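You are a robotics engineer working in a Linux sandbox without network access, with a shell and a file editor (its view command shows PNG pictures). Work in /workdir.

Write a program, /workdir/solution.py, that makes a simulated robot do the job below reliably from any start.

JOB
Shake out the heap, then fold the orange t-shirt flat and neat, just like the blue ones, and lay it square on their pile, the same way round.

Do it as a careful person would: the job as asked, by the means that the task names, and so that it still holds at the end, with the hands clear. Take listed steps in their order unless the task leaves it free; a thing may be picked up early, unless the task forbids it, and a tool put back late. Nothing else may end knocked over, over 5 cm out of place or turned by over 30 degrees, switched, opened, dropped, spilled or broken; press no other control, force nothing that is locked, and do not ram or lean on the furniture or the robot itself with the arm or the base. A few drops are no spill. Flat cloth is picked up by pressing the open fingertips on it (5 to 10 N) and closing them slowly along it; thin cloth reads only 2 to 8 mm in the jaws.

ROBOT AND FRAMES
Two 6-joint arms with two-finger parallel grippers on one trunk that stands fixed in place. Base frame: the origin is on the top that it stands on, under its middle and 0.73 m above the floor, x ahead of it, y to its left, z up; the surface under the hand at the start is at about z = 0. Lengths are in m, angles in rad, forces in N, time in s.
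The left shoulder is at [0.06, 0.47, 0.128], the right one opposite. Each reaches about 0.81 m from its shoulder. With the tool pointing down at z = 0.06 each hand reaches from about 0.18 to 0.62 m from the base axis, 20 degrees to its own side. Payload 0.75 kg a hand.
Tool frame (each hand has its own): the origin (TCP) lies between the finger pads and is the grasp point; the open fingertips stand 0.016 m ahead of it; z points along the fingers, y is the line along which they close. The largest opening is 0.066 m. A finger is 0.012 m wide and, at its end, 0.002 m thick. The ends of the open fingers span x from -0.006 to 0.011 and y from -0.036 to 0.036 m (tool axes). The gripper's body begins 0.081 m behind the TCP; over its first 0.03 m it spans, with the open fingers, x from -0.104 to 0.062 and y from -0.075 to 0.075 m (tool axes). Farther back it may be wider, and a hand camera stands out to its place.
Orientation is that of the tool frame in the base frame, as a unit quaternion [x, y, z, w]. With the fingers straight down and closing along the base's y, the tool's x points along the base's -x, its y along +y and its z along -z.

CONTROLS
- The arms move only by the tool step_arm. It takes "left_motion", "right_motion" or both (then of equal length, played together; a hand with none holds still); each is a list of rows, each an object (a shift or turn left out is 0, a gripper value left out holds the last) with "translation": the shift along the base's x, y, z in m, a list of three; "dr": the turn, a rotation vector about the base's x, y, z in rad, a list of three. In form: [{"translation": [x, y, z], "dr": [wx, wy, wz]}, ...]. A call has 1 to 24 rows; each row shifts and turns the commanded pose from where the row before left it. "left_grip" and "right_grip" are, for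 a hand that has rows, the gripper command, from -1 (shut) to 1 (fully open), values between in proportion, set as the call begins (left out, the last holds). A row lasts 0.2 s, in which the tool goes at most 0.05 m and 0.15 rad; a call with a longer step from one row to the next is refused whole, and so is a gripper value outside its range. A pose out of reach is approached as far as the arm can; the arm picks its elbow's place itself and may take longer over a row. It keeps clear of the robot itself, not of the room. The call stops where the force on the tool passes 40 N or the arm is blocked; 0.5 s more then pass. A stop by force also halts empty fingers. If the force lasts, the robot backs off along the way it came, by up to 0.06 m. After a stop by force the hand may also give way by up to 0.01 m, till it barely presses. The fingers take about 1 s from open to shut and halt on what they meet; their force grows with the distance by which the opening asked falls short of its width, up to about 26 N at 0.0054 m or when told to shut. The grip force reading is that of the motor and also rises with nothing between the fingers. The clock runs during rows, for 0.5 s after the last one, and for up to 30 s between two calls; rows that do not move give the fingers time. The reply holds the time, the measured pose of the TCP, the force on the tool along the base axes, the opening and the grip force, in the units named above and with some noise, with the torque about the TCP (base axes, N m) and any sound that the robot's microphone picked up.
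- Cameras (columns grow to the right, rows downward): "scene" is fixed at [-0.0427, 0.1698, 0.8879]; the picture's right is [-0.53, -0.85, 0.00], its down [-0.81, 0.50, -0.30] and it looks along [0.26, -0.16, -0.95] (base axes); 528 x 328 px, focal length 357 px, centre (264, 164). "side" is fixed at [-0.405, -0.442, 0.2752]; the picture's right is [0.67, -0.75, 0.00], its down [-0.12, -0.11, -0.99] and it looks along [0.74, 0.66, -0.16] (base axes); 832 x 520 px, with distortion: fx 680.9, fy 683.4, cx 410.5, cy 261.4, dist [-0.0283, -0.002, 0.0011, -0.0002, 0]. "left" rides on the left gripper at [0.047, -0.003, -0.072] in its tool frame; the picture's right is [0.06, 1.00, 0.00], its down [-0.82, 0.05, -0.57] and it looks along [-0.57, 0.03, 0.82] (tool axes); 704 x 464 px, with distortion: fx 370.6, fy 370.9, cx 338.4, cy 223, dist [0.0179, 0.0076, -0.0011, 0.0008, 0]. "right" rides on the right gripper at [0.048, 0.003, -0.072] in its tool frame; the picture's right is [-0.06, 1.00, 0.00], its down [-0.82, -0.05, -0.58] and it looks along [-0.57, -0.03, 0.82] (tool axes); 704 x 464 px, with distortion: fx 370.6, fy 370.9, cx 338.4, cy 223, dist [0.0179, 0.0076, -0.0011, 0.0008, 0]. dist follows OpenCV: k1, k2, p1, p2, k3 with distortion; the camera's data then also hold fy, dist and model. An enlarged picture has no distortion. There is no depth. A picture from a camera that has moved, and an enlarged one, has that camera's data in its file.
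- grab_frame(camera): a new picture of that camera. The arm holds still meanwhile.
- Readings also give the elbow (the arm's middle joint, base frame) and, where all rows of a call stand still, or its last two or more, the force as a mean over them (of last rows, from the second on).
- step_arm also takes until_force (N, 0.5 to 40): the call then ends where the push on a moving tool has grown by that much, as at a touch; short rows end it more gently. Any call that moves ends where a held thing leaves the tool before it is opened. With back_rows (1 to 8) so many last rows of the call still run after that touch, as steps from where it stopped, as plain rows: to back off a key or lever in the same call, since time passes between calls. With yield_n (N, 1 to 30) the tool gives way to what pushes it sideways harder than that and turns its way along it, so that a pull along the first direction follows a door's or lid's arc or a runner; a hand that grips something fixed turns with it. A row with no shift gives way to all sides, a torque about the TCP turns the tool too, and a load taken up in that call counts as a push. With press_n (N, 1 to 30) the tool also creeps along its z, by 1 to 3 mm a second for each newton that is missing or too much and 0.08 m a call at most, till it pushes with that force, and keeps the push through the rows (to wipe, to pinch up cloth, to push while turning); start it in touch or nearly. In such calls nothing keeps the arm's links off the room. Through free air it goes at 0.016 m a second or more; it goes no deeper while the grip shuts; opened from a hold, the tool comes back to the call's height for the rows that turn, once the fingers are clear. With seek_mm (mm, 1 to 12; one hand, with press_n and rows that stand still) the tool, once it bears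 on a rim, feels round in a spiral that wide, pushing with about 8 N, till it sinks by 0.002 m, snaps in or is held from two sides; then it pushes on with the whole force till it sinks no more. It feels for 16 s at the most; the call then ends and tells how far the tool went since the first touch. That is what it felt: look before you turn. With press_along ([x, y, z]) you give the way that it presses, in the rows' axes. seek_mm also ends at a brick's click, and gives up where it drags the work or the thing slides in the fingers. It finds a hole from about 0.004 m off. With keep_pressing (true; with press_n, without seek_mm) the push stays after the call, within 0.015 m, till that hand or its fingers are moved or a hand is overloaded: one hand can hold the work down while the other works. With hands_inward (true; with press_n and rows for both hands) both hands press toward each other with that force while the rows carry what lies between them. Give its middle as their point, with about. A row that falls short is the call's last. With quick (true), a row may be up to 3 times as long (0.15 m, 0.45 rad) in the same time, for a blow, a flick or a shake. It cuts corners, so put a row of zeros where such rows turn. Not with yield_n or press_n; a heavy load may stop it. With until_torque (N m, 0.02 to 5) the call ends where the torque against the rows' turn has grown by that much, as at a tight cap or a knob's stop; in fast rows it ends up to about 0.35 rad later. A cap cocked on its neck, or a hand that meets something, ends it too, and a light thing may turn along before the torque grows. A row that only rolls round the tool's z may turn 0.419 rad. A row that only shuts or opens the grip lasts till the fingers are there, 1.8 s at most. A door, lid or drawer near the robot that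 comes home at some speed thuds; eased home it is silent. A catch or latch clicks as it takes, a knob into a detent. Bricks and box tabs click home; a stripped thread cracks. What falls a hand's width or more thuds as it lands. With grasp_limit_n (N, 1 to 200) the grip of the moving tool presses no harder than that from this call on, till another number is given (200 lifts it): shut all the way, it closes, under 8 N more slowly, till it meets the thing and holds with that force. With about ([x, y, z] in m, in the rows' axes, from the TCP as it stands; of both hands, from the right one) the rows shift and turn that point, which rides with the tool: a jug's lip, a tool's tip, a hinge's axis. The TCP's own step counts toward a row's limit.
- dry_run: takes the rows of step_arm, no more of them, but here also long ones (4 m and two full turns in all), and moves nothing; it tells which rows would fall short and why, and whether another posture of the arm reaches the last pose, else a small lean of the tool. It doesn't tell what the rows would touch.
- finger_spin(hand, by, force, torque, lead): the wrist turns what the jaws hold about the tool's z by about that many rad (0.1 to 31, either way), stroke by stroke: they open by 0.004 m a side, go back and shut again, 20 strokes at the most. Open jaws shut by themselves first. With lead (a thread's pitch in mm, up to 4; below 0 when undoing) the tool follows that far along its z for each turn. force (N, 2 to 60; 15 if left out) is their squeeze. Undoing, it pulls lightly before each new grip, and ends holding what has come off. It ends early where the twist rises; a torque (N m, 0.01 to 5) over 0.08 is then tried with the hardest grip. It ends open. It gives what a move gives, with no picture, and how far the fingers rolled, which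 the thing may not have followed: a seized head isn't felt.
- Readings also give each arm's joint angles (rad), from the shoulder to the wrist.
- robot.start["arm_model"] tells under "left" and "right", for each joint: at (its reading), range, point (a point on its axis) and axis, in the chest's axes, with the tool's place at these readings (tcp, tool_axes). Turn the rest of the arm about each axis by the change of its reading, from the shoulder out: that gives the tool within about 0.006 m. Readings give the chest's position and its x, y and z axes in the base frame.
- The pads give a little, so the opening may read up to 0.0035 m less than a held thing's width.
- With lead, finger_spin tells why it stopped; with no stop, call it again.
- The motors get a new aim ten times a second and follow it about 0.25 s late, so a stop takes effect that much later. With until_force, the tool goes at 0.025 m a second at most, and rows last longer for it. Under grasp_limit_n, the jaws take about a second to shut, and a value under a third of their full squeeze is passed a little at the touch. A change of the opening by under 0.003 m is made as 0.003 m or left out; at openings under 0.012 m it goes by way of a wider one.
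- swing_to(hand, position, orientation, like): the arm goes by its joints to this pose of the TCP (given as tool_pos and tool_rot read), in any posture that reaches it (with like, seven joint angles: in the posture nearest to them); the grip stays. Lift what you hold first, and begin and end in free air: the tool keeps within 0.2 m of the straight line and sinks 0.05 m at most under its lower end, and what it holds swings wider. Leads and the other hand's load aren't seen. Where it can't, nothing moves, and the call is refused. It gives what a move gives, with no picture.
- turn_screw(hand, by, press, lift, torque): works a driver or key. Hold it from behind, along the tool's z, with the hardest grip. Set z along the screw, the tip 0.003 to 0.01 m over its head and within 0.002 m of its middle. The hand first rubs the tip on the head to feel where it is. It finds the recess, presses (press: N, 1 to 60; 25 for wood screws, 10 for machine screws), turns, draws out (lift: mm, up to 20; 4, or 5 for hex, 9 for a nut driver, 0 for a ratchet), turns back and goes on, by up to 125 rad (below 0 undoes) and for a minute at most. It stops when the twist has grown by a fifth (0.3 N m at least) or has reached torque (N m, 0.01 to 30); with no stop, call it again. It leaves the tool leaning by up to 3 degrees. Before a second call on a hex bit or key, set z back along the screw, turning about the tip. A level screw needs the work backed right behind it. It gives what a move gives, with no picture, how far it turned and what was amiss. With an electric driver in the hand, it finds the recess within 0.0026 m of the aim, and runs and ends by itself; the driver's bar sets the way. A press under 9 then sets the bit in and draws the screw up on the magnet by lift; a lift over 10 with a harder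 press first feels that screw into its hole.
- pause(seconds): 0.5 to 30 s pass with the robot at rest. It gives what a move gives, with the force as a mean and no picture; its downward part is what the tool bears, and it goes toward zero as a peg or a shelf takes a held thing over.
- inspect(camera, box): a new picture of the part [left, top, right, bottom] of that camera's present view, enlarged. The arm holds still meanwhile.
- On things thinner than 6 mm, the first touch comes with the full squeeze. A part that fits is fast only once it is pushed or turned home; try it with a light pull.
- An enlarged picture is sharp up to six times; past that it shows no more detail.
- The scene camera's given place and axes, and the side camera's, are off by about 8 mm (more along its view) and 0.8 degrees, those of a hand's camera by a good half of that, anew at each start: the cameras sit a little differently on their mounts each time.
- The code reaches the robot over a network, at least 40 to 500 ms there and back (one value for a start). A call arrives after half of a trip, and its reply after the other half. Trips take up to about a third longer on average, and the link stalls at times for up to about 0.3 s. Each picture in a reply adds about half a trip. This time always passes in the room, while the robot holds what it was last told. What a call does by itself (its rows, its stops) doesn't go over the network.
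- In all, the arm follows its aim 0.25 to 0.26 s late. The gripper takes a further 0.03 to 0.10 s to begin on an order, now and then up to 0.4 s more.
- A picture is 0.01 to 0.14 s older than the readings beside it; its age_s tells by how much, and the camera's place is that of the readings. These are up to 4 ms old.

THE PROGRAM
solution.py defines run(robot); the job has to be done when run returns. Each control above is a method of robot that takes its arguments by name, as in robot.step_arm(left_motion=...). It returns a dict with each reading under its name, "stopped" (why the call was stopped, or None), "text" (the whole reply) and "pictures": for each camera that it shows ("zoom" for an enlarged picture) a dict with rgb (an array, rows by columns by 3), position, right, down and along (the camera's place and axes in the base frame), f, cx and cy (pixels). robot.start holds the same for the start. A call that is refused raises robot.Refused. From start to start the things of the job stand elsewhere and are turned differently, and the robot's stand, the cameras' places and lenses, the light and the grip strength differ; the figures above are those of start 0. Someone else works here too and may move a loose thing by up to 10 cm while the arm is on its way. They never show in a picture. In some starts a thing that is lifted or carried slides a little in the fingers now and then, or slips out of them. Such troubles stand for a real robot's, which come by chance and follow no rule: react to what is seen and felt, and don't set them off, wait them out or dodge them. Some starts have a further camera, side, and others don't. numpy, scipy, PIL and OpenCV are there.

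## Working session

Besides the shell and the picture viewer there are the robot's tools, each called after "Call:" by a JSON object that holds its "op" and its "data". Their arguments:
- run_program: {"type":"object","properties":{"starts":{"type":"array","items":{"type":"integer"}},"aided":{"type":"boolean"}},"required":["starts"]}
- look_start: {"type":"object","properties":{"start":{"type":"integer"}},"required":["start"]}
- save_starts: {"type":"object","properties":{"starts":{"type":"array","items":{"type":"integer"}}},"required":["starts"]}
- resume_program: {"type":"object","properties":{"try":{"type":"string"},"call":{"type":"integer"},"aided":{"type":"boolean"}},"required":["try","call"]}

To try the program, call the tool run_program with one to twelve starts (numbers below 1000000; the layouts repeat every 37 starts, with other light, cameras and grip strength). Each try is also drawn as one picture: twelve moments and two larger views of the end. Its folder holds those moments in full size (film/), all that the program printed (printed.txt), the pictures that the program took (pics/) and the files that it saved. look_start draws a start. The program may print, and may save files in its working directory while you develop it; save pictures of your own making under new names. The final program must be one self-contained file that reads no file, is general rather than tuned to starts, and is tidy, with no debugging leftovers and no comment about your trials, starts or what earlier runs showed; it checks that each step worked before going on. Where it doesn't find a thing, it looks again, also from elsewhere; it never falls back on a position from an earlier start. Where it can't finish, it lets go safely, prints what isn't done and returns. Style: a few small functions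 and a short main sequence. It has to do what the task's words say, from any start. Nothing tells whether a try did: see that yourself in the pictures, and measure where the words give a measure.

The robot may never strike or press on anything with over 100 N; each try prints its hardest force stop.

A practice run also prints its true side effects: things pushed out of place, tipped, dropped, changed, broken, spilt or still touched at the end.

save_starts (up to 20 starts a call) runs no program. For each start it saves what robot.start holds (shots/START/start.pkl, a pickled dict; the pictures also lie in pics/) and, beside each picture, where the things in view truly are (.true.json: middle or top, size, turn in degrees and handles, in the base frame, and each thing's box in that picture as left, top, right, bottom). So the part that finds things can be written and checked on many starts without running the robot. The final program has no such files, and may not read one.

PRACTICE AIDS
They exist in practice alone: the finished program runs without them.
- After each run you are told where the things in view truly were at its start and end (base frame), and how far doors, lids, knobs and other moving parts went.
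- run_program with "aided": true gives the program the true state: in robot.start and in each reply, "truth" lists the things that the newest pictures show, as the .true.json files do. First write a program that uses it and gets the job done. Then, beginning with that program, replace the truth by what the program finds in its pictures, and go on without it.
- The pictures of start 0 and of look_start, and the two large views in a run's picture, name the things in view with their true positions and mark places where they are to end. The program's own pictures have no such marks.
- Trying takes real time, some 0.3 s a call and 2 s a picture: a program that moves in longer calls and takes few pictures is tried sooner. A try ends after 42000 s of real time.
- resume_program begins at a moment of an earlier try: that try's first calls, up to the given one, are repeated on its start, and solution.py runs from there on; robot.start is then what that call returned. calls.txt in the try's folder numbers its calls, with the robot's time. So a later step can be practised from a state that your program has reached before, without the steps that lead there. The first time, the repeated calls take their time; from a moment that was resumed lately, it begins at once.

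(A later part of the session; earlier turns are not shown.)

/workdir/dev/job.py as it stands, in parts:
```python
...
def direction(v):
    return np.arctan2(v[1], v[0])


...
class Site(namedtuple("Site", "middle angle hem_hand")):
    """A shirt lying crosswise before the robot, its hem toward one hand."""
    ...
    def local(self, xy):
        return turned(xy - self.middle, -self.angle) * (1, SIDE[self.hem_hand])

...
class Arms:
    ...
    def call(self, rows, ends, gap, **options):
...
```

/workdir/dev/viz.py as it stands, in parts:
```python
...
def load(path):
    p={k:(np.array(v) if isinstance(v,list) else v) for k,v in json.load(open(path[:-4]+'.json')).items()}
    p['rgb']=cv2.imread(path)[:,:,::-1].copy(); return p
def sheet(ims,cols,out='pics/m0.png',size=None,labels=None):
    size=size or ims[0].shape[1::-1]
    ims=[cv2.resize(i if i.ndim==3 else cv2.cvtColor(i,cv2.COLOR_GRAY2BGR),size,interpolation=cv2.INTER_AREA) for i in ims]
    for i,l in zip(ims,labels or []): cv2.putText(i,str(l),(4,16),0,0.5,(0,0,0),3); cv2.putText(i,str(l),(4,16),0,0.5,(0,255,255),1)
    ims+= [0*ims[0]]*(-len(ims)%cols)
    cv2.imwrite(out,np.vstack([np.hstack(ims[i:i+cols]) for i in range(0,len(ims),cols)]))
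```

```bash
cd /workdir && python3 - <<'E'
import sys,json,glob,re; sys.path.insert(0,'dev')
from job import *
P=json.load(open('dev/piles.json'))
for r in sorted(glob.glob('runs/04[0-2]_*')):
    n=int(r.split('start')[1])%37; x,y,yaw=P[str(n)]; pile=Site(np.array([x,y]),yaw,'right')
    for l in open(r+'/log.txt'):
        if l.startswith('pile'):
            v=[float(t) for t in re.findall(r'-?\d+\.?\d*',l)]
            print(r[5:], (100*pile.local(np.array(v[:2]))).round(1), round(v[2]-np.degrees(yaw),1), 'angle',round(np.degrees(yaw)))
E
for s in 16 4 1; do echo "== $s"; awk '/^packet/{p=1} p{print} /^result|^SETB/{if(p) exit}' runs/042_start$s/log.txt | grep -v -E 'TRUTH|grab_frame' | sed -E 's/step_arm //; s/ w=[0-9]+//; s/ q=[-0-9.]+//g; s/(left|right)_grip/g/g' | cut -c1-230 | head -22; done; ls runs/042_start5 runs/042_start5/film; nproc
```

```text
041_start0 [-0.3 -0.6] -1.4 angle 62
041_start10 [ 0.2 -0.1] 0.2 angle 22
041_start15 [0.3 0.1] -1.6 angle 56
041_start18 [0.5 0.1] -1.6 angle 47
041_start18 [0.6 0.4] -1.5 angle 47
041_start18 [0.4 0. ] -1.6 angle 47
041_start2 [-0.3 -0.4] -0.4 angle 28
041_start20 [0.4 0.3] -1.1 angle 35
041_start24 [-0.2 -0.4] -2.5 angle 40
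041_start3 [0.1 0.4] 1.4 angle 45
041_start7 [-0.6 -0.8] -2.5 angle 49
042_start1 [-1.1 -0.9] -2.9 angle 47
042_start10 [ 0.2 -0.2] -0.5 angle 22
042_start11 [0.1 0.2] -0.3 angle 38
042_start13 [ 0.3 -0.8] -2.6 angle 49
042_start16 [-0.2 -0.2] -2.7 angle 53
042_start26 [-0.7  0.3] -1.7 angle 60
042_start4 [ 0.5 -0.2] -2.2 angle 52
042_start5 [0.  0.5] 0.5 angle 34
== 16
packet [ 0.231 -0.063] -1.337 [0.212 0.25 ] fill 0.89
106 left=16 right=16 g=0.36 g=0.36 quick=True t=176.9 L[0.2732, 0.1205, 0.0864] F[2.3, -0.7, 3.7] n=0 g=0.0445 R[0.318, -0.2047, 0.0884] F[2.5, -0.6, 4.4] n=0 g=0.0445
107 left=1 right=1 t=177.7 L[0.2516, 0.0858, 0.0637] F[-6.5, 6.2, 2.2] n=0 g=0.0445 R[0.3079, -0.1676, 0.065] F[-9.0, -5.3, 2.8] n=0 g=0.0445
108 left=7 right=7 press_n=6 t=179.6 L[0.2538, 0.0804, 0.0321] F[-2.3, 5.2, 10.8] n=0 g=0.043 R[0.3135, -0.1628, 0.039] F[0.9, -2.2, 6.3] n=0 g=0.0422
109 left=15 right=15 press_n=3 t=183.2 L[0.266, 0.0327, 0.0334] F[-6.6, 9.4, 4.5] n=0 g=0.0443 R[0.2967, -0.1154, 0.0407] F[-7.9, -7.2, 3.5] n=0 g=0.0445
110 left=5 right=5 g=-1.0 g=-1.0 t=185.6 L[0.2648, 0.0306, 0.0314] F[-4.7, 4.4, 2.9] n=12 g=0.0082 R[0.297, -0.1145, 0.0407] F[-6.6, -4.8, 4.0] n=21 g=0.0084
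span 0.125 0.17838985344956249 0
112 left=13 right=13 t=188.9 L[0.2821, 0.0327, 0.2824] F[-3.8, 3.5, -6.3] n=12 g=0.008 R[0.2776, -0.1193, 0.2759] F[0.9, -0.3, -6.8] n=21 g=0.008
113 left=2 right=2 t=189.9 L[0.2897, 0.0315, 0.2986] F[-7.6, 9.3, -6.3] n=12 g=0.008 R[0.2755, -0.117, 0.2884] F[1.3, 2.4, -7.6] n=21 g=0.008
off [array([-0.001,  0.001,  0.009]), array([0.001, 0.001, 0.001])]
114 left=12 press_n=3 t=192.8 L[0.2959, 0.0403, 0.2863] F[7.8, -11.6, 4.3] n=12 g=0.008
taut left 0.125 0.134
116 left=24 right=24 t=198.3 L[0.5654, 0.3151, 0.1167] F[16.4, -0.3, -3.4] n=12 g=0.0078 R[0.4808, 0.1846, 0.1245] F[-8.3, -12.4, 1.8] n=21 g=0.008
117 left=2 right=2 t=199.3 L[0.5366, 0.3375, 0.076] F[14.5, 0.9, -1.7] n=12 g=0.0082 R[0.4556, 0.2071, 0.0787] F[-14.6, -25.1, 2.4] n=21 g=0.008
118 left=2 right=2 t=200.4 L[0.543, 0.3402, 0.0865] F[-6.4, -1.8, -1.5] n=12 g=0.0078 R[0.452, 0.2101, 0.0809] F[4.9, 5.5, 2.1] n=21 g=0.008
off [array([-0.003,  0.   ,  0.002]), array([-0.   , -0.   , -0.001])]
120 left=7 right=7 g=0.52 g=0.52 t=202.6 L[0.5477, 0.396, 0.1102] F[-8.0, -2.8, -0.8] n=0 g=0.0502 R[0.4225, 0.1641, 0.0904] F[-0.9, -3.5, -7.1] n=0 g=0.0498
121 left=15 right=15 g=0.52 g=0.52 quick=True t=206.2 L[0.2867, 0.4187, 0.2] F[9.2, -1.0, 2.6] n=0 g=0.0502 R[0.2954, -0.4163, 0.1975] F[9.6, 2.4, 4.0] n=0 g=0.0498
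123 left=3 g=1.0 quick=True t=207.5 L[0.3792, 0.3198, 0.3401] F[-8.1, 4.8, -7.7] n=0 g=0.0659
125 left=3 quick=True t=208.8 L[0.2858, 0.4158, 0.2033] F[8.2, -3.1, 3.4] n=0 g=0.0659
result [-0.044 -0.016] 0.006 [0.213 0.246] fill 0.86 blue 0.002 True
== 4
packet [ 0.186 -0.147] 1.802 [0.223 0.268] fill 0.88
130 left=17 right=17 g=0.36 g=0.36 quick=True t=228.7 L[0.2557, 0.0534, 0.0857] F[2.8, -1.2, 3.9] n=0 g=0.0451 R[0.2989, -0.2804, 0.084] F[1.3, -1.4, 4.8] n=0 g=0.0448
131 left=1 right=1 t=229.6 L[0.237, 0.0214, 0.0619] F[-5.6, 8.1, 3.2] n=0 g=0.0451 R[0.2934, -0.2412, 0.0666] F[1.1, -0.9, 4.2] n=0 g=0.0448
132 left=7 right=7 press_n=6 t=231.6 L[0.2398, 0.015, 0.0228] F[-1.3, 5.9, 12.4] n=0 g=0.0438 R[0.2939, -0.2391, 0.027] F[-1.1, -8.3, 12.4] n=0 g=0.0432
133 left=15 right=15 press_n=3 t=235.2 L[0.2512, -0.0308, 0.023] F[-6.4, 11.8, 5.1] n=0 g=0.0448 R[0.2815, -0.1923, 0.027] F[-4.4, -10.2, 8.1] n=0 g=0.0442
134 left=5 right=5 g=-1.0 g=-1.0 t=237.5 L[0.2498, -0.0311, 0.0204] F[-5.0, 8.2, 2.6] n=25 g=0.0058 R[0.279, -0.1894, 0.0256] F[-5.4, -2.8, 4.3] n=25 g=0.0064
span 0.137 0.1958001481906385 0
136 left=13 right=13 t=240.9 L[0.2699, -0.0336, 0.3089] F[-7.4, 10.8, -7.2] n=25 g=0.0054 R[0.2555, -0.1899, 0.2972] F[2.6, 1.3, -5.8] n=26 g=0.0058
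137 left=2 right=2 t=242.0 L[0.2752, -0.0332, 0.3074] F[-8.4, 11.0, -7.6] n=25 g=0.0054 R[0.2556, -0.1932, 0.3061] F[0.1, 3.5, -6.2] n=25 g=0.0058
off [array([0., 0., 0.]), array([-0.002,  0.001,  0.001])]
138 left=12 press_n=1 t=245.0 L[0.2783, -0.0315, 0.3061] F[3.9, -7.5, 5.2] n=25 g=0.0054
taut left 0.137 0.139
140 left=24 right=24 t=250.8 L[0.5162, 0.2742, 0.1025] F[15.0, -1.5, -2.7] n=25 g=0.0051 R[0.4189, 0.1459, 0.1104] F[-9.4, -16.5, -1.0] n=25 g=0.0058
141 left=1 right=1 t=251.8 L[0.4997, 0.2864, 0.0787] F[12.4, -1.3, -2.9] n=25 g=0.0051 R[0.4049, 0.1567, 0.0845] F[-6.8, -14.9, 0.7] n=25 g=0.0058
142 left=2 right=2 t=252.9 L[0.5061, 0.2892, 0.087] F[-4.4, -1.1, -4.1] n=25 g=0.0051 R[0.4077, 0.1629, 0.0898] F[-11.3, -20.3, -1.4] n=25 g=0.0058
off [array([-0.001, -0.   ,  0.   ]), array([-0.003,  0.003,  0.   ])]
144 left=7 right=7 g=0.52 g=0.52 t=255.1 L[0.5105, 0.3439, 0.1065] F[-2.9, -0.9, -6.2] n=0 g=0.0499 R[0.3823, 0.1179, 0.1061] F[8.9, 15.9, -0.1] n=0 g=0.0499
   BLUE [[0.507, 0.177, 0.043], 53.0]
145 left=15 right=15 g=0.52 g=0.52 quick=True t=258.8 L[0.2909, 0.4172, 0.2022] F[9.0, -0.5, 3.0] n=0 g=0.0499 R[0.2879, -0.4096, 0.199] F[8.4, 2.5, 1.8] n=0 g=0.0499
147 left=3 g=1.0 quick=True t=260.4 L[0.3547, 0.2743, 0.3406] F[-8.0, 5.5, -9.4] n=0 g=0.0659
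149 left=3 quick=True t=261.9 L[0.2862, 0.4132, 0.2034] F[7.9, -2.7, 2.6] n=0 g=0.0659
result [0.009 0.014] -0.057 [0.223 0.232] fill 0.88 blue 0.0072 True
== 1
packet [ 0.208 -0.158] -1.336 [0.211 0.272] fill 0.89
161 left=16 right=16 g=0.36 g=0.36 quick=True t=281.8 L[0.2387, 0.0109, 0.0769] F[3.4, -2.1, 4.4] n=0 g=0.0451 R[0.2864, -0.3343, 0.0876] F[1.7, -1.7, 4.5] n=0 g=0.0451
162 left=1 right=1 t=282.6 L[0.2191, -0.0234, 0.0528] F[-6.1, 9.9, 2.9] n=0 g=0.0451 R[0.283, -0.2941, 0.0686] F[1.8, -1.4, 4.7] n=0 g=0.0451
163 left=7 right=7 press_n=6 t=284.6 L[0.2208, -0.03, 0.0306] F[-3.5, 8.4, 7.4] n=0 g=0.0442 R[0.2835, -0.2923, 0.0295] F[1.4, -4.9, 12.4] n=0 g=0.0437
164 left=15 right=15 press_n=3 t=288.3 L[0.2331, -0.0772, 0.031] F[-5.6, 14.1, 4.5] n=0 g=0.0449 R[0.2735, -0.2429, 0.0304] F[4.5, -4.5, 2.6] n=0 g=0.0449
165 left=5 right=5 g=-1.0 g=-1.0 t=290.5 L[0.2314, -0.0782, 0.027] F[-6.2, 11.1, 2.9] n=33 g=0.0062 R[0.2712, -0.241, 0.0302] F[3.0, 0.0, 1.9] n=33 g=0.0053
span 0.144 0.2003769323899886 0
167 left=13 right=13 t=293.9 L[0.2545, -0.0788, 0.3107] F[-7.6, 15.7, -10.0] n=33 g=0.006 R[0.238, -0.2475, 0.3055] F[1.7, 1.5, -5.6] n=33 g=0.0053
168 left=2 right=2 t=294.9 L[0.2614, -0.0806, 0.3125] F[-8.6, 16.3, -11.1] n=33 g=0.006 R[0.2386, -0.2483, 0.3111] F[-2.7, 2.2, -6.4] n=33 g=0.0051
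off [array([ 0.002, -0.   ,  0.001]), array([-0.002, -0.   ,  0.002])]
169 left=12 press_n=3 t=298.0 L[0.2662, -0.0736, 0.2953] F[8.6, -19.6, 8.1] n=33 g=0.006
taut left 0.145 0.153
171 left=24 right=24 t=303.6 L[0.4877, 0.263, 0.1054] F[15.7, -2.4, -3.3] n=33 g=0.0055 R[0.3686, 0.129, 0.1103] F[-3.7, -11.6, 1.2] n=33 g=0.0048
172 left=1 right=1 t=304.4 L[0.4737, 0.279, 0.0817] F[12.2, -2.9, -3.2] n=33 g=0.0055 R[0.3541, 0.1439, 0.0829] F[-3.7, -11.1, 3.2] n=33 g=0.0048
173 left=2 right=2 t=305.4 L[0.4771, 0.2792, 0.0847] F[-4.8, -1.4, -4.2] n=33 g=0.0053 R[0.3557, 0.1509, 0.0881] F[-4.6, -14.2, 1.2] n=33 g=0.0048
off [array([-0.002,  0.001, -0.003]), array([-0.004,  0.003, -0.   ])]
175 left=7 right=7 g=0.52 g=0.52 t=307.7 L[0.4881, 0.3323, 0.1081] F[-6.7, -1.0, -3.1] n=0 g=0.0504 R[0.3271, 0.109, 0.0885] F[5.0, 14.9, -3.8] n=0 g=0.0497
176 left=15 right=15 g=0.52 g=0.52 quick=True t=311.3 L[0.2918, 0.4204, 0.2004] F[9.2, -0.6, 3.3] n=0 g=0.0504 R[0.2862, -0.4168, 0.1986] F[6.8, 1.4, 0.8] n=0 g=0.0497
178 left=3 g=1.0 quick=True t=312.7 L[0.3278, 0.2759, 0.341] F[-8.6, 5.2, -10.1] n=0 g=0.066
180 left=3 quick=True t=314.1 L[0.2907, 0.4179, 0.2031] F[9.4, -2.5, 4.8] n=0 g=0.066
result [-0.015 -0.004] 0.05 [0.215 0.28 ] fill 0.8 blue 0.0043 True
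runs/042_start5:
calls.txt
film
film.png
log.txt
pics
printed.txt
solution.py

runs/042_start5/film:
00_0s.png
01_21s.png
02_51s.png
03_81s.png
04_104s.png
05_146s.png
06_208s.png
07_240s.png
08_273s.png
09_293s.png
10_327s.png
11_376s.png
2
```

```bash
cd /workdir && ls keep/042_start{16,4,1,5,10,26,11,13} | grep side.png | tr '\n' ' '; grep TRUTH runs/042_start16/log.txt | tail -9 | cut -c1-420
```

```text
000_side.png 190_side.png 195_side.png 199_side.png 203_side.png 220_side.png 000_side.png 149_side.png 153_side.png 157_side.png 160_side.png 177_side.png 000_side.png 144_side.png 149_side.png 154_side.png 157_side.png 174_side.png 000_side.png 146_side.png 151_side.png 000_side.png 132_side.png 136_side.png 141_side.png 145_side.png 162_side.png 000_side.png 205_side.png 209_side.png 213_side.png 217_side.png 234_side.png 000_side.png 159_side.png 163_side.png 168_side.png 171_side.png 188_side.png 000_side.png 209_side.png 213_side.png 217_side.png 220_side.png 237_side.png    TRUTH {"centre": [0.514, 0.236, 0.068], "corners": [[0.37, 0.253, 0.077], [0.528, 0.107, 0.068], [0.66, 0.254, 0.063], [0.483, 0.37, 0.054]], "top_z": 0.101, "own_corners": [[0.426, 0.241, 0.055], [0.455, 0.325, 0.063], [0.503, 0.214, 0.083], [0.517, 0.221, 0.07]], "lies_open": 0.25, "neck": [0.423, 0.286, 0.045]}
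   TRUTH {"centre": [0.514, 0.236, 0.068], "corners": [[0.37, 0.253, 0.077], [0.528, 0.107, 0.068], [0.66, 0.254, 0.063], [0.483, 0.37, 0.054]], "top_z": 0.101, "own_corners": [[0.426, 0.241, 0.055], [0.455, 0.325, 0.063], [0.503, 0.214, 0.083], [0.517, 0.221, 0.07]], "lies_open": 0.25, "neck": [0.423, 0.286, 0.045]}
   TRUTH {"centre": [0.514, 0.236, 0.068], "corners": [[0.37, 0.253, 0.077], [0.528, 0.107, 0.068], [0.66, 0.254, 0.063], [0.483, 0.37, 0.054]], "top_z": 0.101, "own_corners": [[0.426, 0.241, 0.055], [0.455, 0.325, 0.063], [0.503, 0.214, 0.083], [0.517, 0.221, 0.07]], "lies_open": 0.25, "neck": [0.423, 0.286, 0.045]}
   TRUTH {"centre": [0.515, 0.235, 0.067], "corners": [[0.372, 0.253, 0.08], [0.531, 0.107, 0.064], [0.66, 0.253, 0.064], [0.483, 0.37, 0.054]], "top_z": 0.103, "own_corners": [[0.426, 0.241, 0.055], [0.455, 0.325, 0.064], [0.505, 0.213, 0.081], [0.519, 0.221, 0.069]], "lies_open": 0.25, "neck": [0.423, 0.285, 0.045]}
   TRUTH {"centre": [0.515, 0.235, 0.068], "corners": [[0.371, 0.253, 0.078], [0.529, 0.106, 0.065], [0.66, 0.254, 0.063], [0.483, 0.37, 0.054]], "top_z": 0.101, "own_corners": [[0.426, 0.241, 0.055], [0.455, 0.325, 0.063], [0.503, 0.213, 0.082], [0.518, 0.221, 0.07]], "lies_open": 0.25, "neck": [0.423, 0.285, 0.045]}
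   TRUTH {"centre": [0.515, 0.235, 0.068], "corners": [[0.371, 0.253, 0.078], [0.529, 0.106, 0.065], [0.66, 0.254, 0.063], [0.483, 0.37, 0.054]], "top_z": 0.101, "own_corners": [[0.426, 0.241, 0.055], [0.455, 0.325, 0.063], [0.503, 0.213, 0.082], [0.518, 0.221, 0.07]], "lies_open": 0.25, "neck": [0.423, 0.285, 0.045]}
   TRUTH {"centre": [0.515, 0.235, 0.068], "corners": [[0.371, 0.253, 0.078], [0.529, 0.106, 0.065], [0.66, 0.254, 0.063], [0.483, 0.37, 0.054]], "top_z": 0.101, "own_corners": [[0.426, 0.241, 0.055], [0.455, 0.325, 0.063], [0.503, 0.213, 0.082], [0.518, 0.221, 0.07]], "lies_open": 0.25, "neck": [0.423, 0.285, 0.045]}
   TRUTH {"centre": [0.515, 0.235, 0.068], "corners": [[0.371, 0.253, 0.078], [0.529, 0.106, 0.065], [0.66, 0.254, 0.063], [0.483, 0.37, 0.054]], "top_z": 0.101, "own_corners": [[0.426, 0.241, 0.055], [0.455, 0.325, 0.063], [0.503, 0.213, 0.082], [0.518, 0.221, 0.07]], "lies_open": 0.25, "neck": [0.423, 0.285, 0.045]}
   TRUTH {"centre": [0.515, 0.235, 0.068], "corners": [[0.371, 0.253, 0.078], [0.529, 0.106, 0.065], [0.66, 0.254, 0.063], [0.483, 0.37, 0.054]], "top_z": 0.101, "own_corners": [[0.426, 0.241, 0.055], [0.455, 0.325, 0.063], [0.503, 0.213, 0.082], [0.518, 0.221, 0.07]], "lies_open": 0.25, "neck": [0.423, 0.285, 0.045]}
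```

```bash
cd /workdir && cat dev/viz.py | head -60; cat > dev/land.py <<'E'
"""land.py 'RUN,RUN' first last: side pictures (cropped on the orange) and the surveys"""
import sys; sys.path.insert(0,'/workdir/dev')
from viz import *
ims=[];L=[]
a,b=int(sys.argv[2]),int(sys.argv[3])
for r in sys.argv[1].split(','):
    si=sorted(glob.glob(f'/workdir/keep/{r}/*_side.png'))
    for f in si[a:b]:
        p=load(f); im=p['rgb'].astype(int); m=(im[...,0]>1.9*im[...,2])&(im[...,0]>1.45*im[...,1])&(im[...,0]>70); m[:,:200]=0; m[:,720:]=0; m[400:]=0; m[:100]=0
        v,u=[int(np.median(k)) for k in np.nonzero(m)]
        ims.append(cv2.resize(p['rgb'][max(0,v-65):v+65,max(0,u-110):u+110,::-1],(480,284),interpolation=cv2.INTER_CUBIC)); L.append(r.split('start')[1]+':'+os.path.basename(f)[:3])
sheet(ims,b-a,'/workdir/pics/m0.png',size=(480,284),labels=L)
E
python3 dev/land.py 042_start16,042_start26,042_start5,042_start10,042_start4,042_start1 1 5
```

```text
import numpy as np, cv2, pickle, json, glob, os
np.set_printoptions(precision=4,suppress=True,linewidth=160)
def project(p,P):
    d=np.asarray(P,float)-p['position']; z=np.maximum(d@p['along'],1e-3); x=d@p['right']/z; y=d@p['down']/z
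    if 'dist' in p:
        k1,k2,p1,p2,k3=p['dist']; r=np.minimum(x*x+y*y,4); k=1+r*(k1+r*(k2+r*k3))
        x,y=x*k+2*p1*x*y+p2*(r+2*x*x),y*k+p1*(r+2*y*y)+2*p2*x*y
    return np.stack([p['cx']+p['f']*x,p['cy']+p.get('fy',p['f'])*y],-1)
def top(p,z=0,x=(0.75,-0.15),y=(0.55,-0.5),res=0.0015):
    X,Y=np.meshgrid(np.arange(x[0],x[1],-res),np.arange(y[0],y[1],-res),indexing='ij')
    uv=project(p,np.stack([X,Y,0*X+z],-1)).astype('f4')-0.5
    return cv2.remap(np.ascontiguousarray(p['rgb'][:,:,::-1]),uv[...,0],uv[...,1],cv2.INTER_LINEAR)
def load(path):
    p={k:(np.array(v) if isinstance(v,list) else v) for k,v in json.load(open(path[:-4]+'.json')).items()}
    p['rgb']=cv2.imread(path)[:,:,::-1].copy(); return p
def sheet(ims,cols,out='pics/m0.png',size=None,labels=None):
    size=size or ims[0].shape[1::-1]
    ims=[cv2.resize(i if i.ndim==3 else cv2.cvtColor(i,cv2.COLOR_GRAY2BGR),size,interpolation=cv2.INTER_AREA) for i in ims]
    for i,l in zip(ims,labels or []): cv2.putText(i,str(l),(4,16),0,0.5,(0,0,0),3); cv2.putText(i,str(l),(4,16),0,0.5,(0,255,255),1)
    ims+= [0*ims[0]]*(-len(ims)%cols)
    cv2.imwrite(out,np.vstack([np.hstack(ims[i:i+cols]) for i in range(0,len(ims),cols)]))
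```

View /workdir/pics/m0.png

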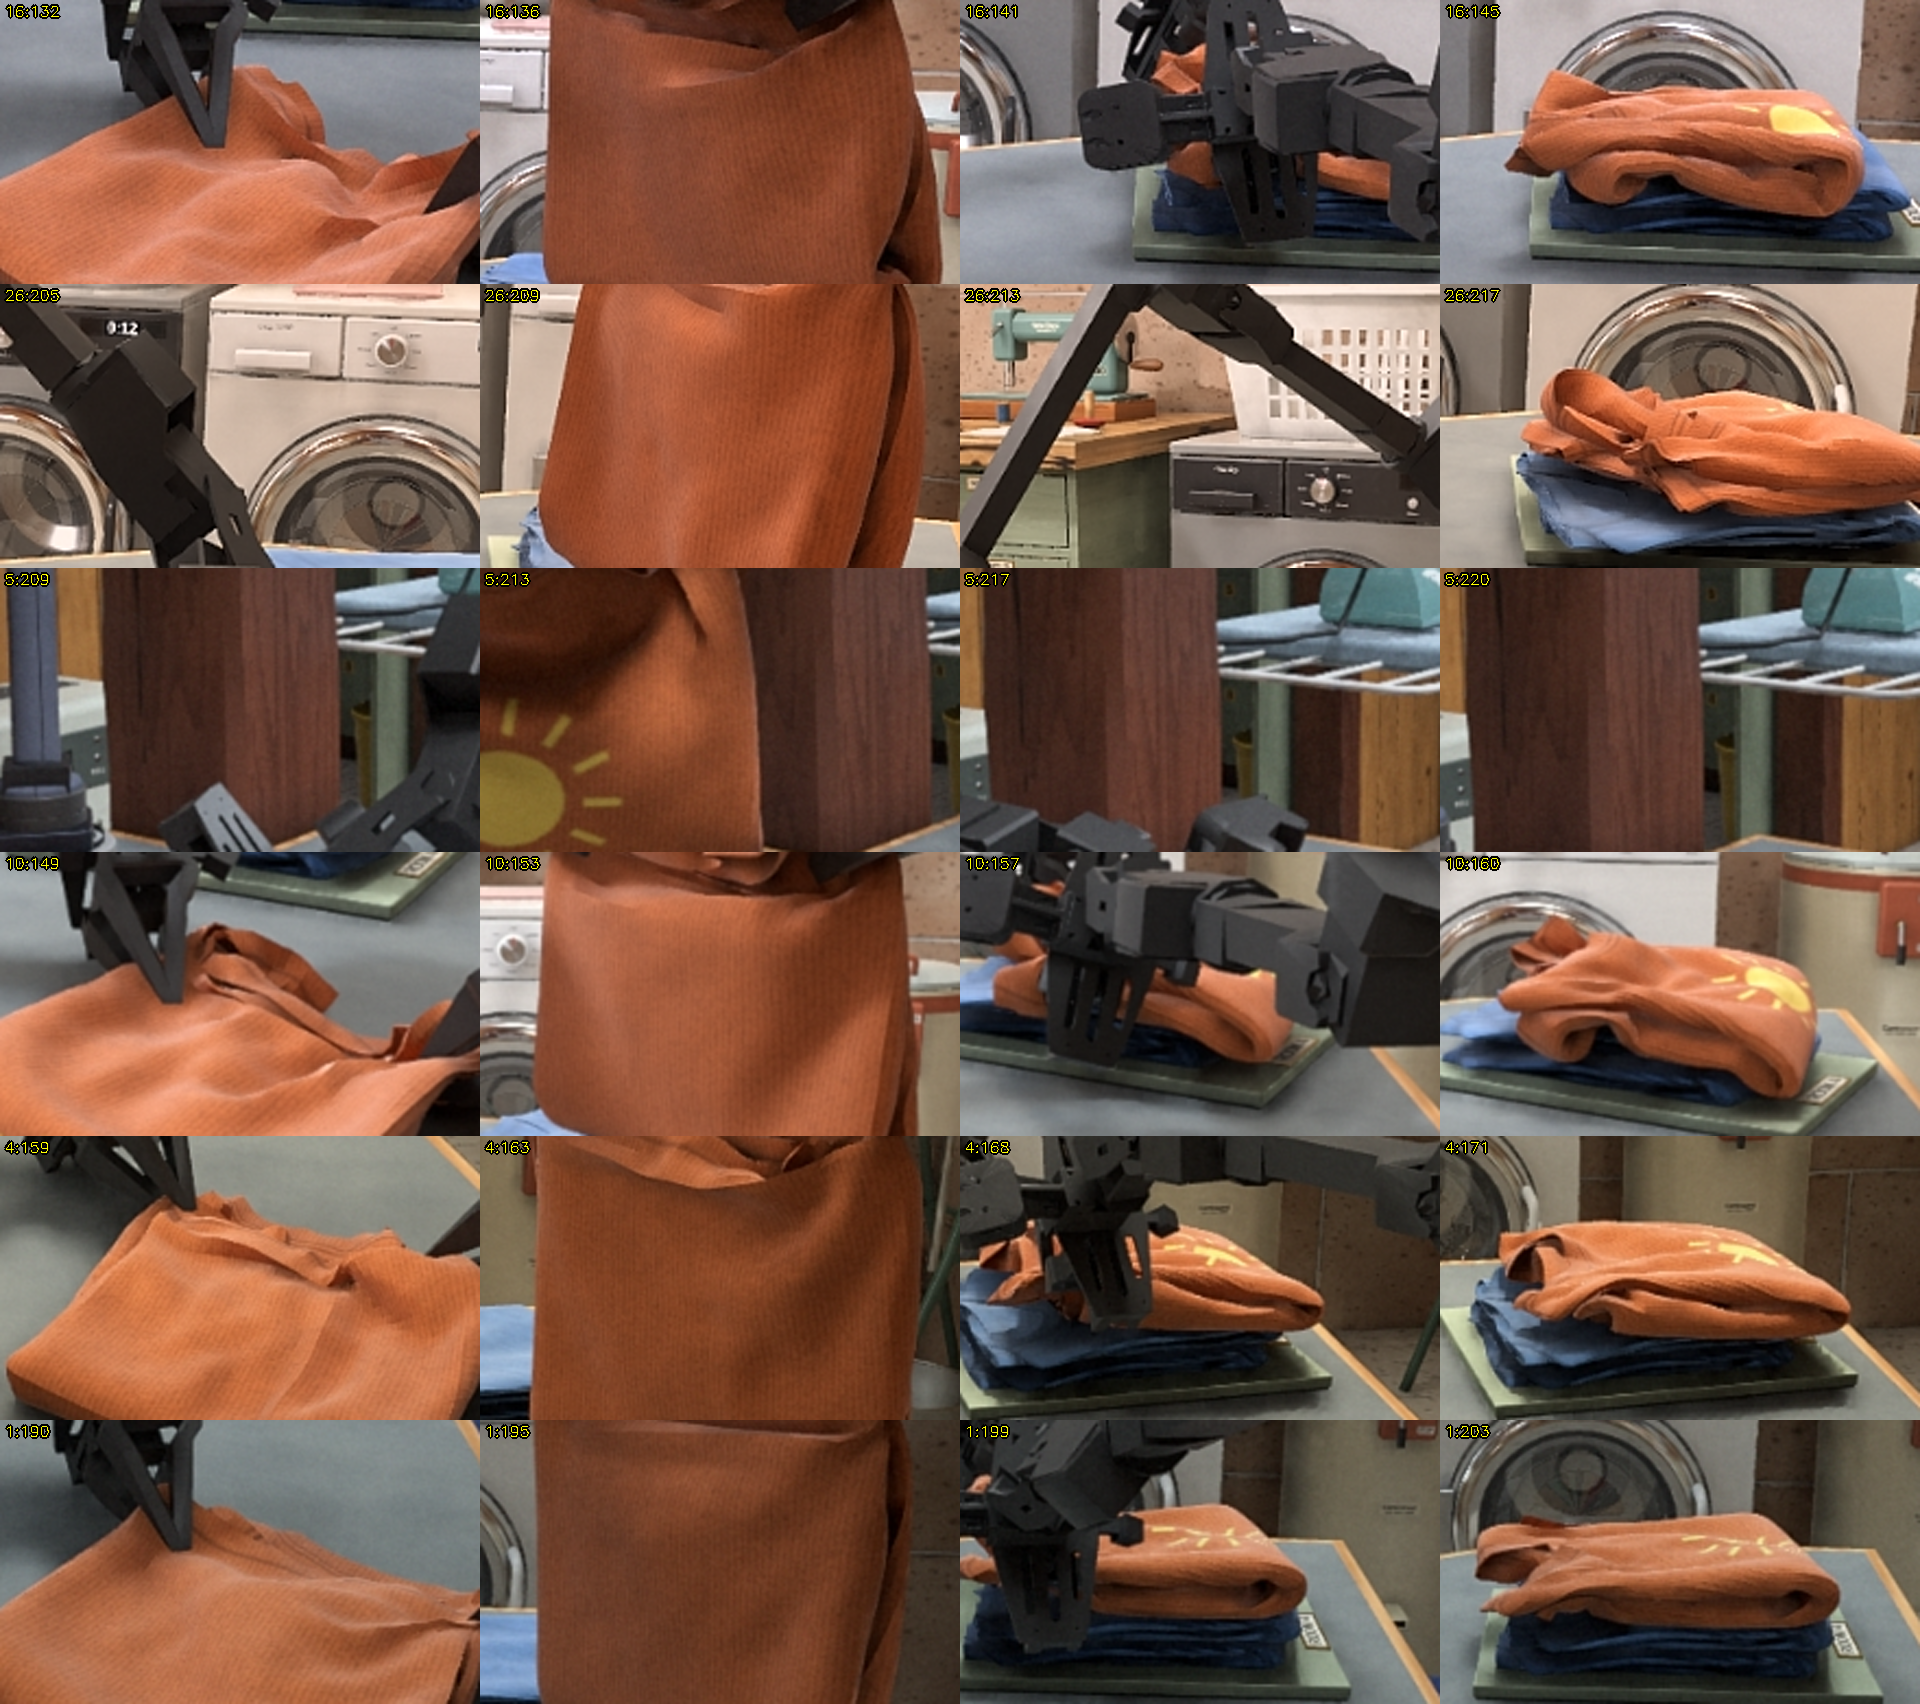

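```bash
cd /workdir && cat > dev/rel.py <<'E'
"""rel.py GLOB: the orange shirt's true place in the pile's frame at each call near the pile (cm)"""
import sys,json,glob,re; sys.path.insert(0,'/workdir/dev')
from job import *
np.set_printoptions(precision=1,suppress=True,linewidth=200)
P=json.load(open('/workdir/dev/piles.json'))
for r in sorted(sum([glob.glob('/workdir/runs/'+g) for g in sys.argv[1].split(',')],[])):
    n=int(r.split('start')[1])%37; x,y,yaw=P[str(n)]; pile=Site(np.array([x,y]),yaw,'right'); last=None; print(r[14:])
    for l in open(r+'/log.txt'):
        if l.startswith('result'): print('  ',l.strip()); break
        if 'step_arm' in l: call=l
        if 'TRUTH' in l:
            t=json.loads(l.split('TRUTH')[1])
            if norm(np.array(t['centre'][:2])-(x,y))<0.1 and (last is None or norm(np.array(t['centre'])-last)>0.0016):
                last=t['centre']; c=100*pile.local(np.array(t['corners'])[:,:2]); c=c[np.argsort(direction((c-c.mean(0)).T))]
                H=[(100*np.r_[pile.local(np.array(json.loads(m)[:2])),json.loads(m)[2]]).round(1).tolist() for m in re.findall(r' [LR](\[.*?\])',call)]
                print('  ',call.split()[0],'c',100*pile.local(np.array(t['centre'][:2])),c.round(0).astype(int).tolist(),'top',t['top_z'],H)
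E
python3 dev/rel.py '042_start16,042_start26,042_start5,042_start10,042_start4,042_start1,042_start11,041_*'
```

```text
041_start0
041_start10
   145 c [-0.5  2.5] [[-12, -4], [4, -11], [12, 8], [-8, 13]] top 0.1 [[7.1, -6.3, 9.0], [-11.4, -0.7, 8.5]]
   146 c [-0.3  2.5] [[-12, -4], [5, -11], [12, 8], [-8, 13]] top 0.098 [[7.6, -6.3, 7.9], [-11.5, -0.8, 8.2]]
   148 c [0.2 1.9] [[-11, -6], [6, -11], [12, 9], [-8, 13]] top 0.098 [[13.9, -7.4, 8.8], [-17.7, -1.4, 8.8]]
041_start15
   191 c [0.  1.3] [[-10, -9], [10, -9], [8, 12], [-12, 8]] top 0.1 [[8.3, -5.6, 6.7], [-8.6, -5.0, 7.4]]
   192 c [0.3 1.3] [[-9, -10], [11, -9], [8, 12], [-12, 8]] top 0.11 [[8.5, -5.4, 7.8], [-8.3, -5.1, 7.8]]
   194 c [0.3 1.3] [[-9, -10], [11, -10], [8, 12], [-12, 8]] top 0.092 [[14.9, -5.1, 11.6], [-14.2, -5.3, 8.5]]
041_start16
041_start18
   542 c [ 0.9 -0.8] [[-6, -13], [11, -10], [10, 10], [-10, 7]] top 0.107 [[9.5, -5.8, 6.7], [-9.4, -3.9, 8.4]]
   543 c [ 0.9 -1. ] [[-6, -13], [11, -10], [10, 10], [-10, 7]] top 0.113 [[9.9, -5.6, 7.9], [-9.4, -4.2, 8.0]]
   545 c [ 0.9 -1. ] [[-6, -13], [12, -10], [10, 10], [-11, 7]] top 0.103 [[15.7, -5.5, 11.5], [-15.4, -4.8, 8.8]]
041_start2
   141 c [-2.2  0.2] [[-13, -8], [8, -10], [9, 7], [-13, 10]] top 0.112 [[6.8, -5.7, 8.6], [-11.3, -1.4, 7.9]]
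   142 c [-2.   0.2] [[-13, -8], [8, -10], [9, 7], [-13, 10]] top 0.107 [[7.2, -6.0, 8.2], [-11.3, -1.5, 8.0]]
   144 c [ 1.1 -1.6] [[-8, -12], [13, -11], [11, 8], [-12, 7]] top 0.099 [[13.6, -7.1, 7.6], [-18.0, -2.9, 8.6]]
   145 c [ 0.9 -2. ] [[-8, -13], [14, -11], [10, 8], [-12, 6]] top 0.099 [[-13.3, -25.8, 19.9], [-53.1, 48.0, 19.9]]
041_start20
   148 c [1.6 5.8] [[-8, -2], [7, -6], [14, 12], [-7, 15]] top 0.18 [[8.5, -1.2, 15.1], [-7.9, 1.7, 14.1]]
   149 c [2.8 3.4] [[-7, -2], [7, -6], [16, 6], [-5, 10]] top 0.274 [[8.7, -1.3, 24.8], [-8.0, 1.6, 22.1]]
   150 c [3.  1.8] [[-10, -7], [7, -6], [15, 5], [-4, 10]] top 0.145 [[-11.8, -31.1, 23.4], [-58.0, 37.9, 22.8]]
041_start24
041_start26
041_start3
   143 c [0.2 2.8] [[-13, -6], [6, -12], [12, 10], [-9, 13]] top 0.096 [[7.1, -5.7, 7.4], [-9.9, -3.9, 7.6]]
   144 c [0.4 2.8] [[-13, -6], [7, -12], [12, 10], [-9, 13]] top 0.105 [[7.6, -5.6, 8.5], [-9.9, -3.9, 7.6]]
   146 c [0.1 2.5] [[-13, -6], [6, -12], [12, 9], [-8, 14]] top 0.096 [[14.5, -6.1, 11.0], [-15.6, -3.5, 8.8]]
041_start5
041_start7
   203 c [-1.1 -0.9] [[-12, -10], [7, -11], [9, 8], [-11, 8]] top 0.104 [[7.3, -5.9, 8.3], [-9.9, -5.1, 7.5]]
   204 c [-1.  -1.2] [[-12, -11], [7, -12], [9, 7], [-11, 8]] top 0.102 [[7.4, -6.2, 8.3], [-9.6, -5.5, 7.7]]
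   206 c [-1.2 -1.2] [[-13, -10], [7, -12], [9, 7], [-11, 8]] top 0.096 [[13.6, -6.5, 10.1], [-15.4, -6.0, 8.9]]
042_start1
   171 c [-1.   1.5] [[-9, -10], [9, -8], [10, 10], [-9, 12]] top 0.148 [[7.5, -6.1, 10.5], [-10.4, -5.6, 11.0]]
   172 c [-0.7 -0.3] [[-10, -12], [9, -10], [10, 8], [-9, 11]] top 0.127 [[7.7, -8.2, 8.2], [-10.3, -7.7, 8.3]]
   173 c [-0.5 -0.4] [[-9, -12], [9, -10], [10, 8], [-9, 11]] top 0.116 [[7.9, -7.9, 8.5], [-9.7, -8.1, 8.8]]
   175 c [-0.6 -0.4] [[-9, -12], [9, -11], [10, 9], [-9, 11]] top 0.094 [[12.6, -10.8, 10.8], [-14.7, -7.3, 8.8]]
   result [-0.015 -0.004] 0.05 [0.215 0.28 ] fill 0.8 blue 0.0043 True
042_start10
   129 c [-2.6  3.9] [[-12, -4], [3, -7], [9, 11], [-11, 15]] top 0.12 [[3.7, -2.7, 8.3], [-11.6, 0.7, 7.8]]
   130 c [-2.2  3.5] [[-12, -4], [4, -7], [9, 11], [-11, 14]] top 0.122 [[4.7, -2.9, 8.1], [-11.3, 0.1, 8.0]]
   132 c [0.1 1.7] [[-10, -7], [5, -10], [12, 8], [-7, 13]] top 0.115 [[7.8, -7.8, 8.8], [-15.8, 2.9, 8.8]]
   result [0.001 0.006] 0.333 [0.2   0.217] fill 0.83 blue 0.0068 True
042_start11
   126 c [0.  4.7] [[-10, -4], [6, -8], [11, 12], [-8, 15]] top 0.12 [[7.5, -2.8, 11.3], [-9.6, -1.9, 9.9]]
   127 c [-0.   3.3] [[-9, -7], [2, -10], [11, 11], [-9, 14]] top 0.106 [[7.5, -4.5, 8.9], [-10.2, -3.4, 7.8]]
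   128 c [0.  2.9] [[-9, -7], [2, -11], [11, 11], [-9, 14]] top 0.103 [[7.4, -5.0, 8.0], [-10.1, -3.5, 8.1]]
   130 c [1.3 2. ] [[-8, -7], [4, -12], [13, 9], [-7, 13]] top 0.104 [[11.6, -8.6, 9.0], [-15.0, -1.4, 9.2]]
   result [-0.002  0.015] 0.279 [0.205 0.229] fill 0.8 blue 0.0072 True
042_start16
   116 c [-1.5  0.8] [[-11, -8], [8, -8], [7, 11], [-12, 8]] top 0.162 [[7.1, -2.9, 11.7], [-8.4, -1.8, 12.4]]
   117 c [-1.6 -2.1] [[-8, -14], [8, -12], [8, 9], [-12, 6]] top 0.115 [[7.1, -6.6, 7.6], [-8.1, -5.2, 7.9]]
   118 c [-1.3 -2.3] [[-8, -14], [8, -12], [8, 9], [-12, 5]] top 0.123 [[7.7, -6.2, 8.6], [-8.1, -5.6, 8.1]]
   120 c [-2.3 -2.3] [[-10, -15], [7, -13], [8, 8], [-13, 6]] top 0.101 [[12.5, -9.2, 11.0], [-13.6, -5.2, 9.0]]
   result [-0.044 -0.016] 0.006 [0.213 0.246] fill 0.86 blue 0.002 True
042_start26
   182 c [-0.3  5.5] [[-10, 0], [6, -7], [12, 11], [-6, 17]] top 0.154 [[6.9, -2.1, 11.9], [-9.2, -1.8, 12.7]]
   183 c [0.1 2.4] [[-10, -4], [6, -10], [13, 7], [-4, 15]] top 0.116 [[7.0, -5.8, 7.9], [-9.2, -5.3, 8.7]]
   184 c [0.2 2.2] [[-10, -4], [6, -11], [13, 7], [-4, 15]] top 0.117 [[7.1, -6.0, 8.0], [-8.8, -5.4, 8.4]]
   186 c [-5.5  0.3] [[-16, -5], [-2, -14], [8, 3], [-9, 14]] top 0.119 [[11.6, -9.5, 9.8], [-14.2, -5.8, 9.1]]
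   187 c [-5.   0.3] [[-16, -5], [-1, -14], [8, 3], [-8, 14]] top 0.113 [[3.1, -32.0, 19.9], [-69.4, 9.7, 19.7]]
   result [-0.08   0.031] 0.783 [0.3   0.219] fill 0.66 blue 0.0088 False
042_start4
   140 c [-1.   4.3] [[-8, -8], [8, -6], [9, 14], [-12, 13]] top 0.124 [[8.1, -5.2, 10.2], [-8.0, -5.0, 11.0]]
   141 c [-0.7  3. ] [[-8, -9], [8, -8], [9, 13], [-12, 13]] top 0.102 [[8.1, -7.2, 7.9], [-8.0, -6.7, 8.5]]
   142 c [-0.4  2.9] [[-7, -9], [9, -8], [9, 13], [-12, 12]] top 0.107 [[8.7, -6.9, 8.7], [-7.3, -6.9, 9.0]]
   144 c [-0.6  2.9] [[-8, -9], [10, -8], [9, 13], [-12, 12]] top 0.094 [[13.3, -9.9, 10.6], [-12.4, -6.1, 10.6]]
   result [0.009 0.014] -0.057 [0.223 0.232] fill 0.88 blue 0.0072 True
042_start5
   184 c [-1.1  2.7] [[-11, -7], [6, -7], [11, 11], [-10, 13]] top 0.138 [[6.6, -3.7, 8.7], [-10.8, -1.8, 7.7]]
   185 c [-1.   2.4] [[-11, -8], [6, -7], [11, 11], [-10, 13]] top 0.121 [[6.8, -4.1, 8.1], [-10.7, -1.8, 8.0]]
   187 c [ 2.6 -0.5] [[-8, -11], [10, -11], [14, 8], [-6, 11]] top 0.102 [[10.6, -7.7, 8.5], [-15.7, 0.2, 9.0]]
   result [ 0.025 -0.012] 0.101 [0.205 0.232] fill 0.77 blue 0.0032 False
```

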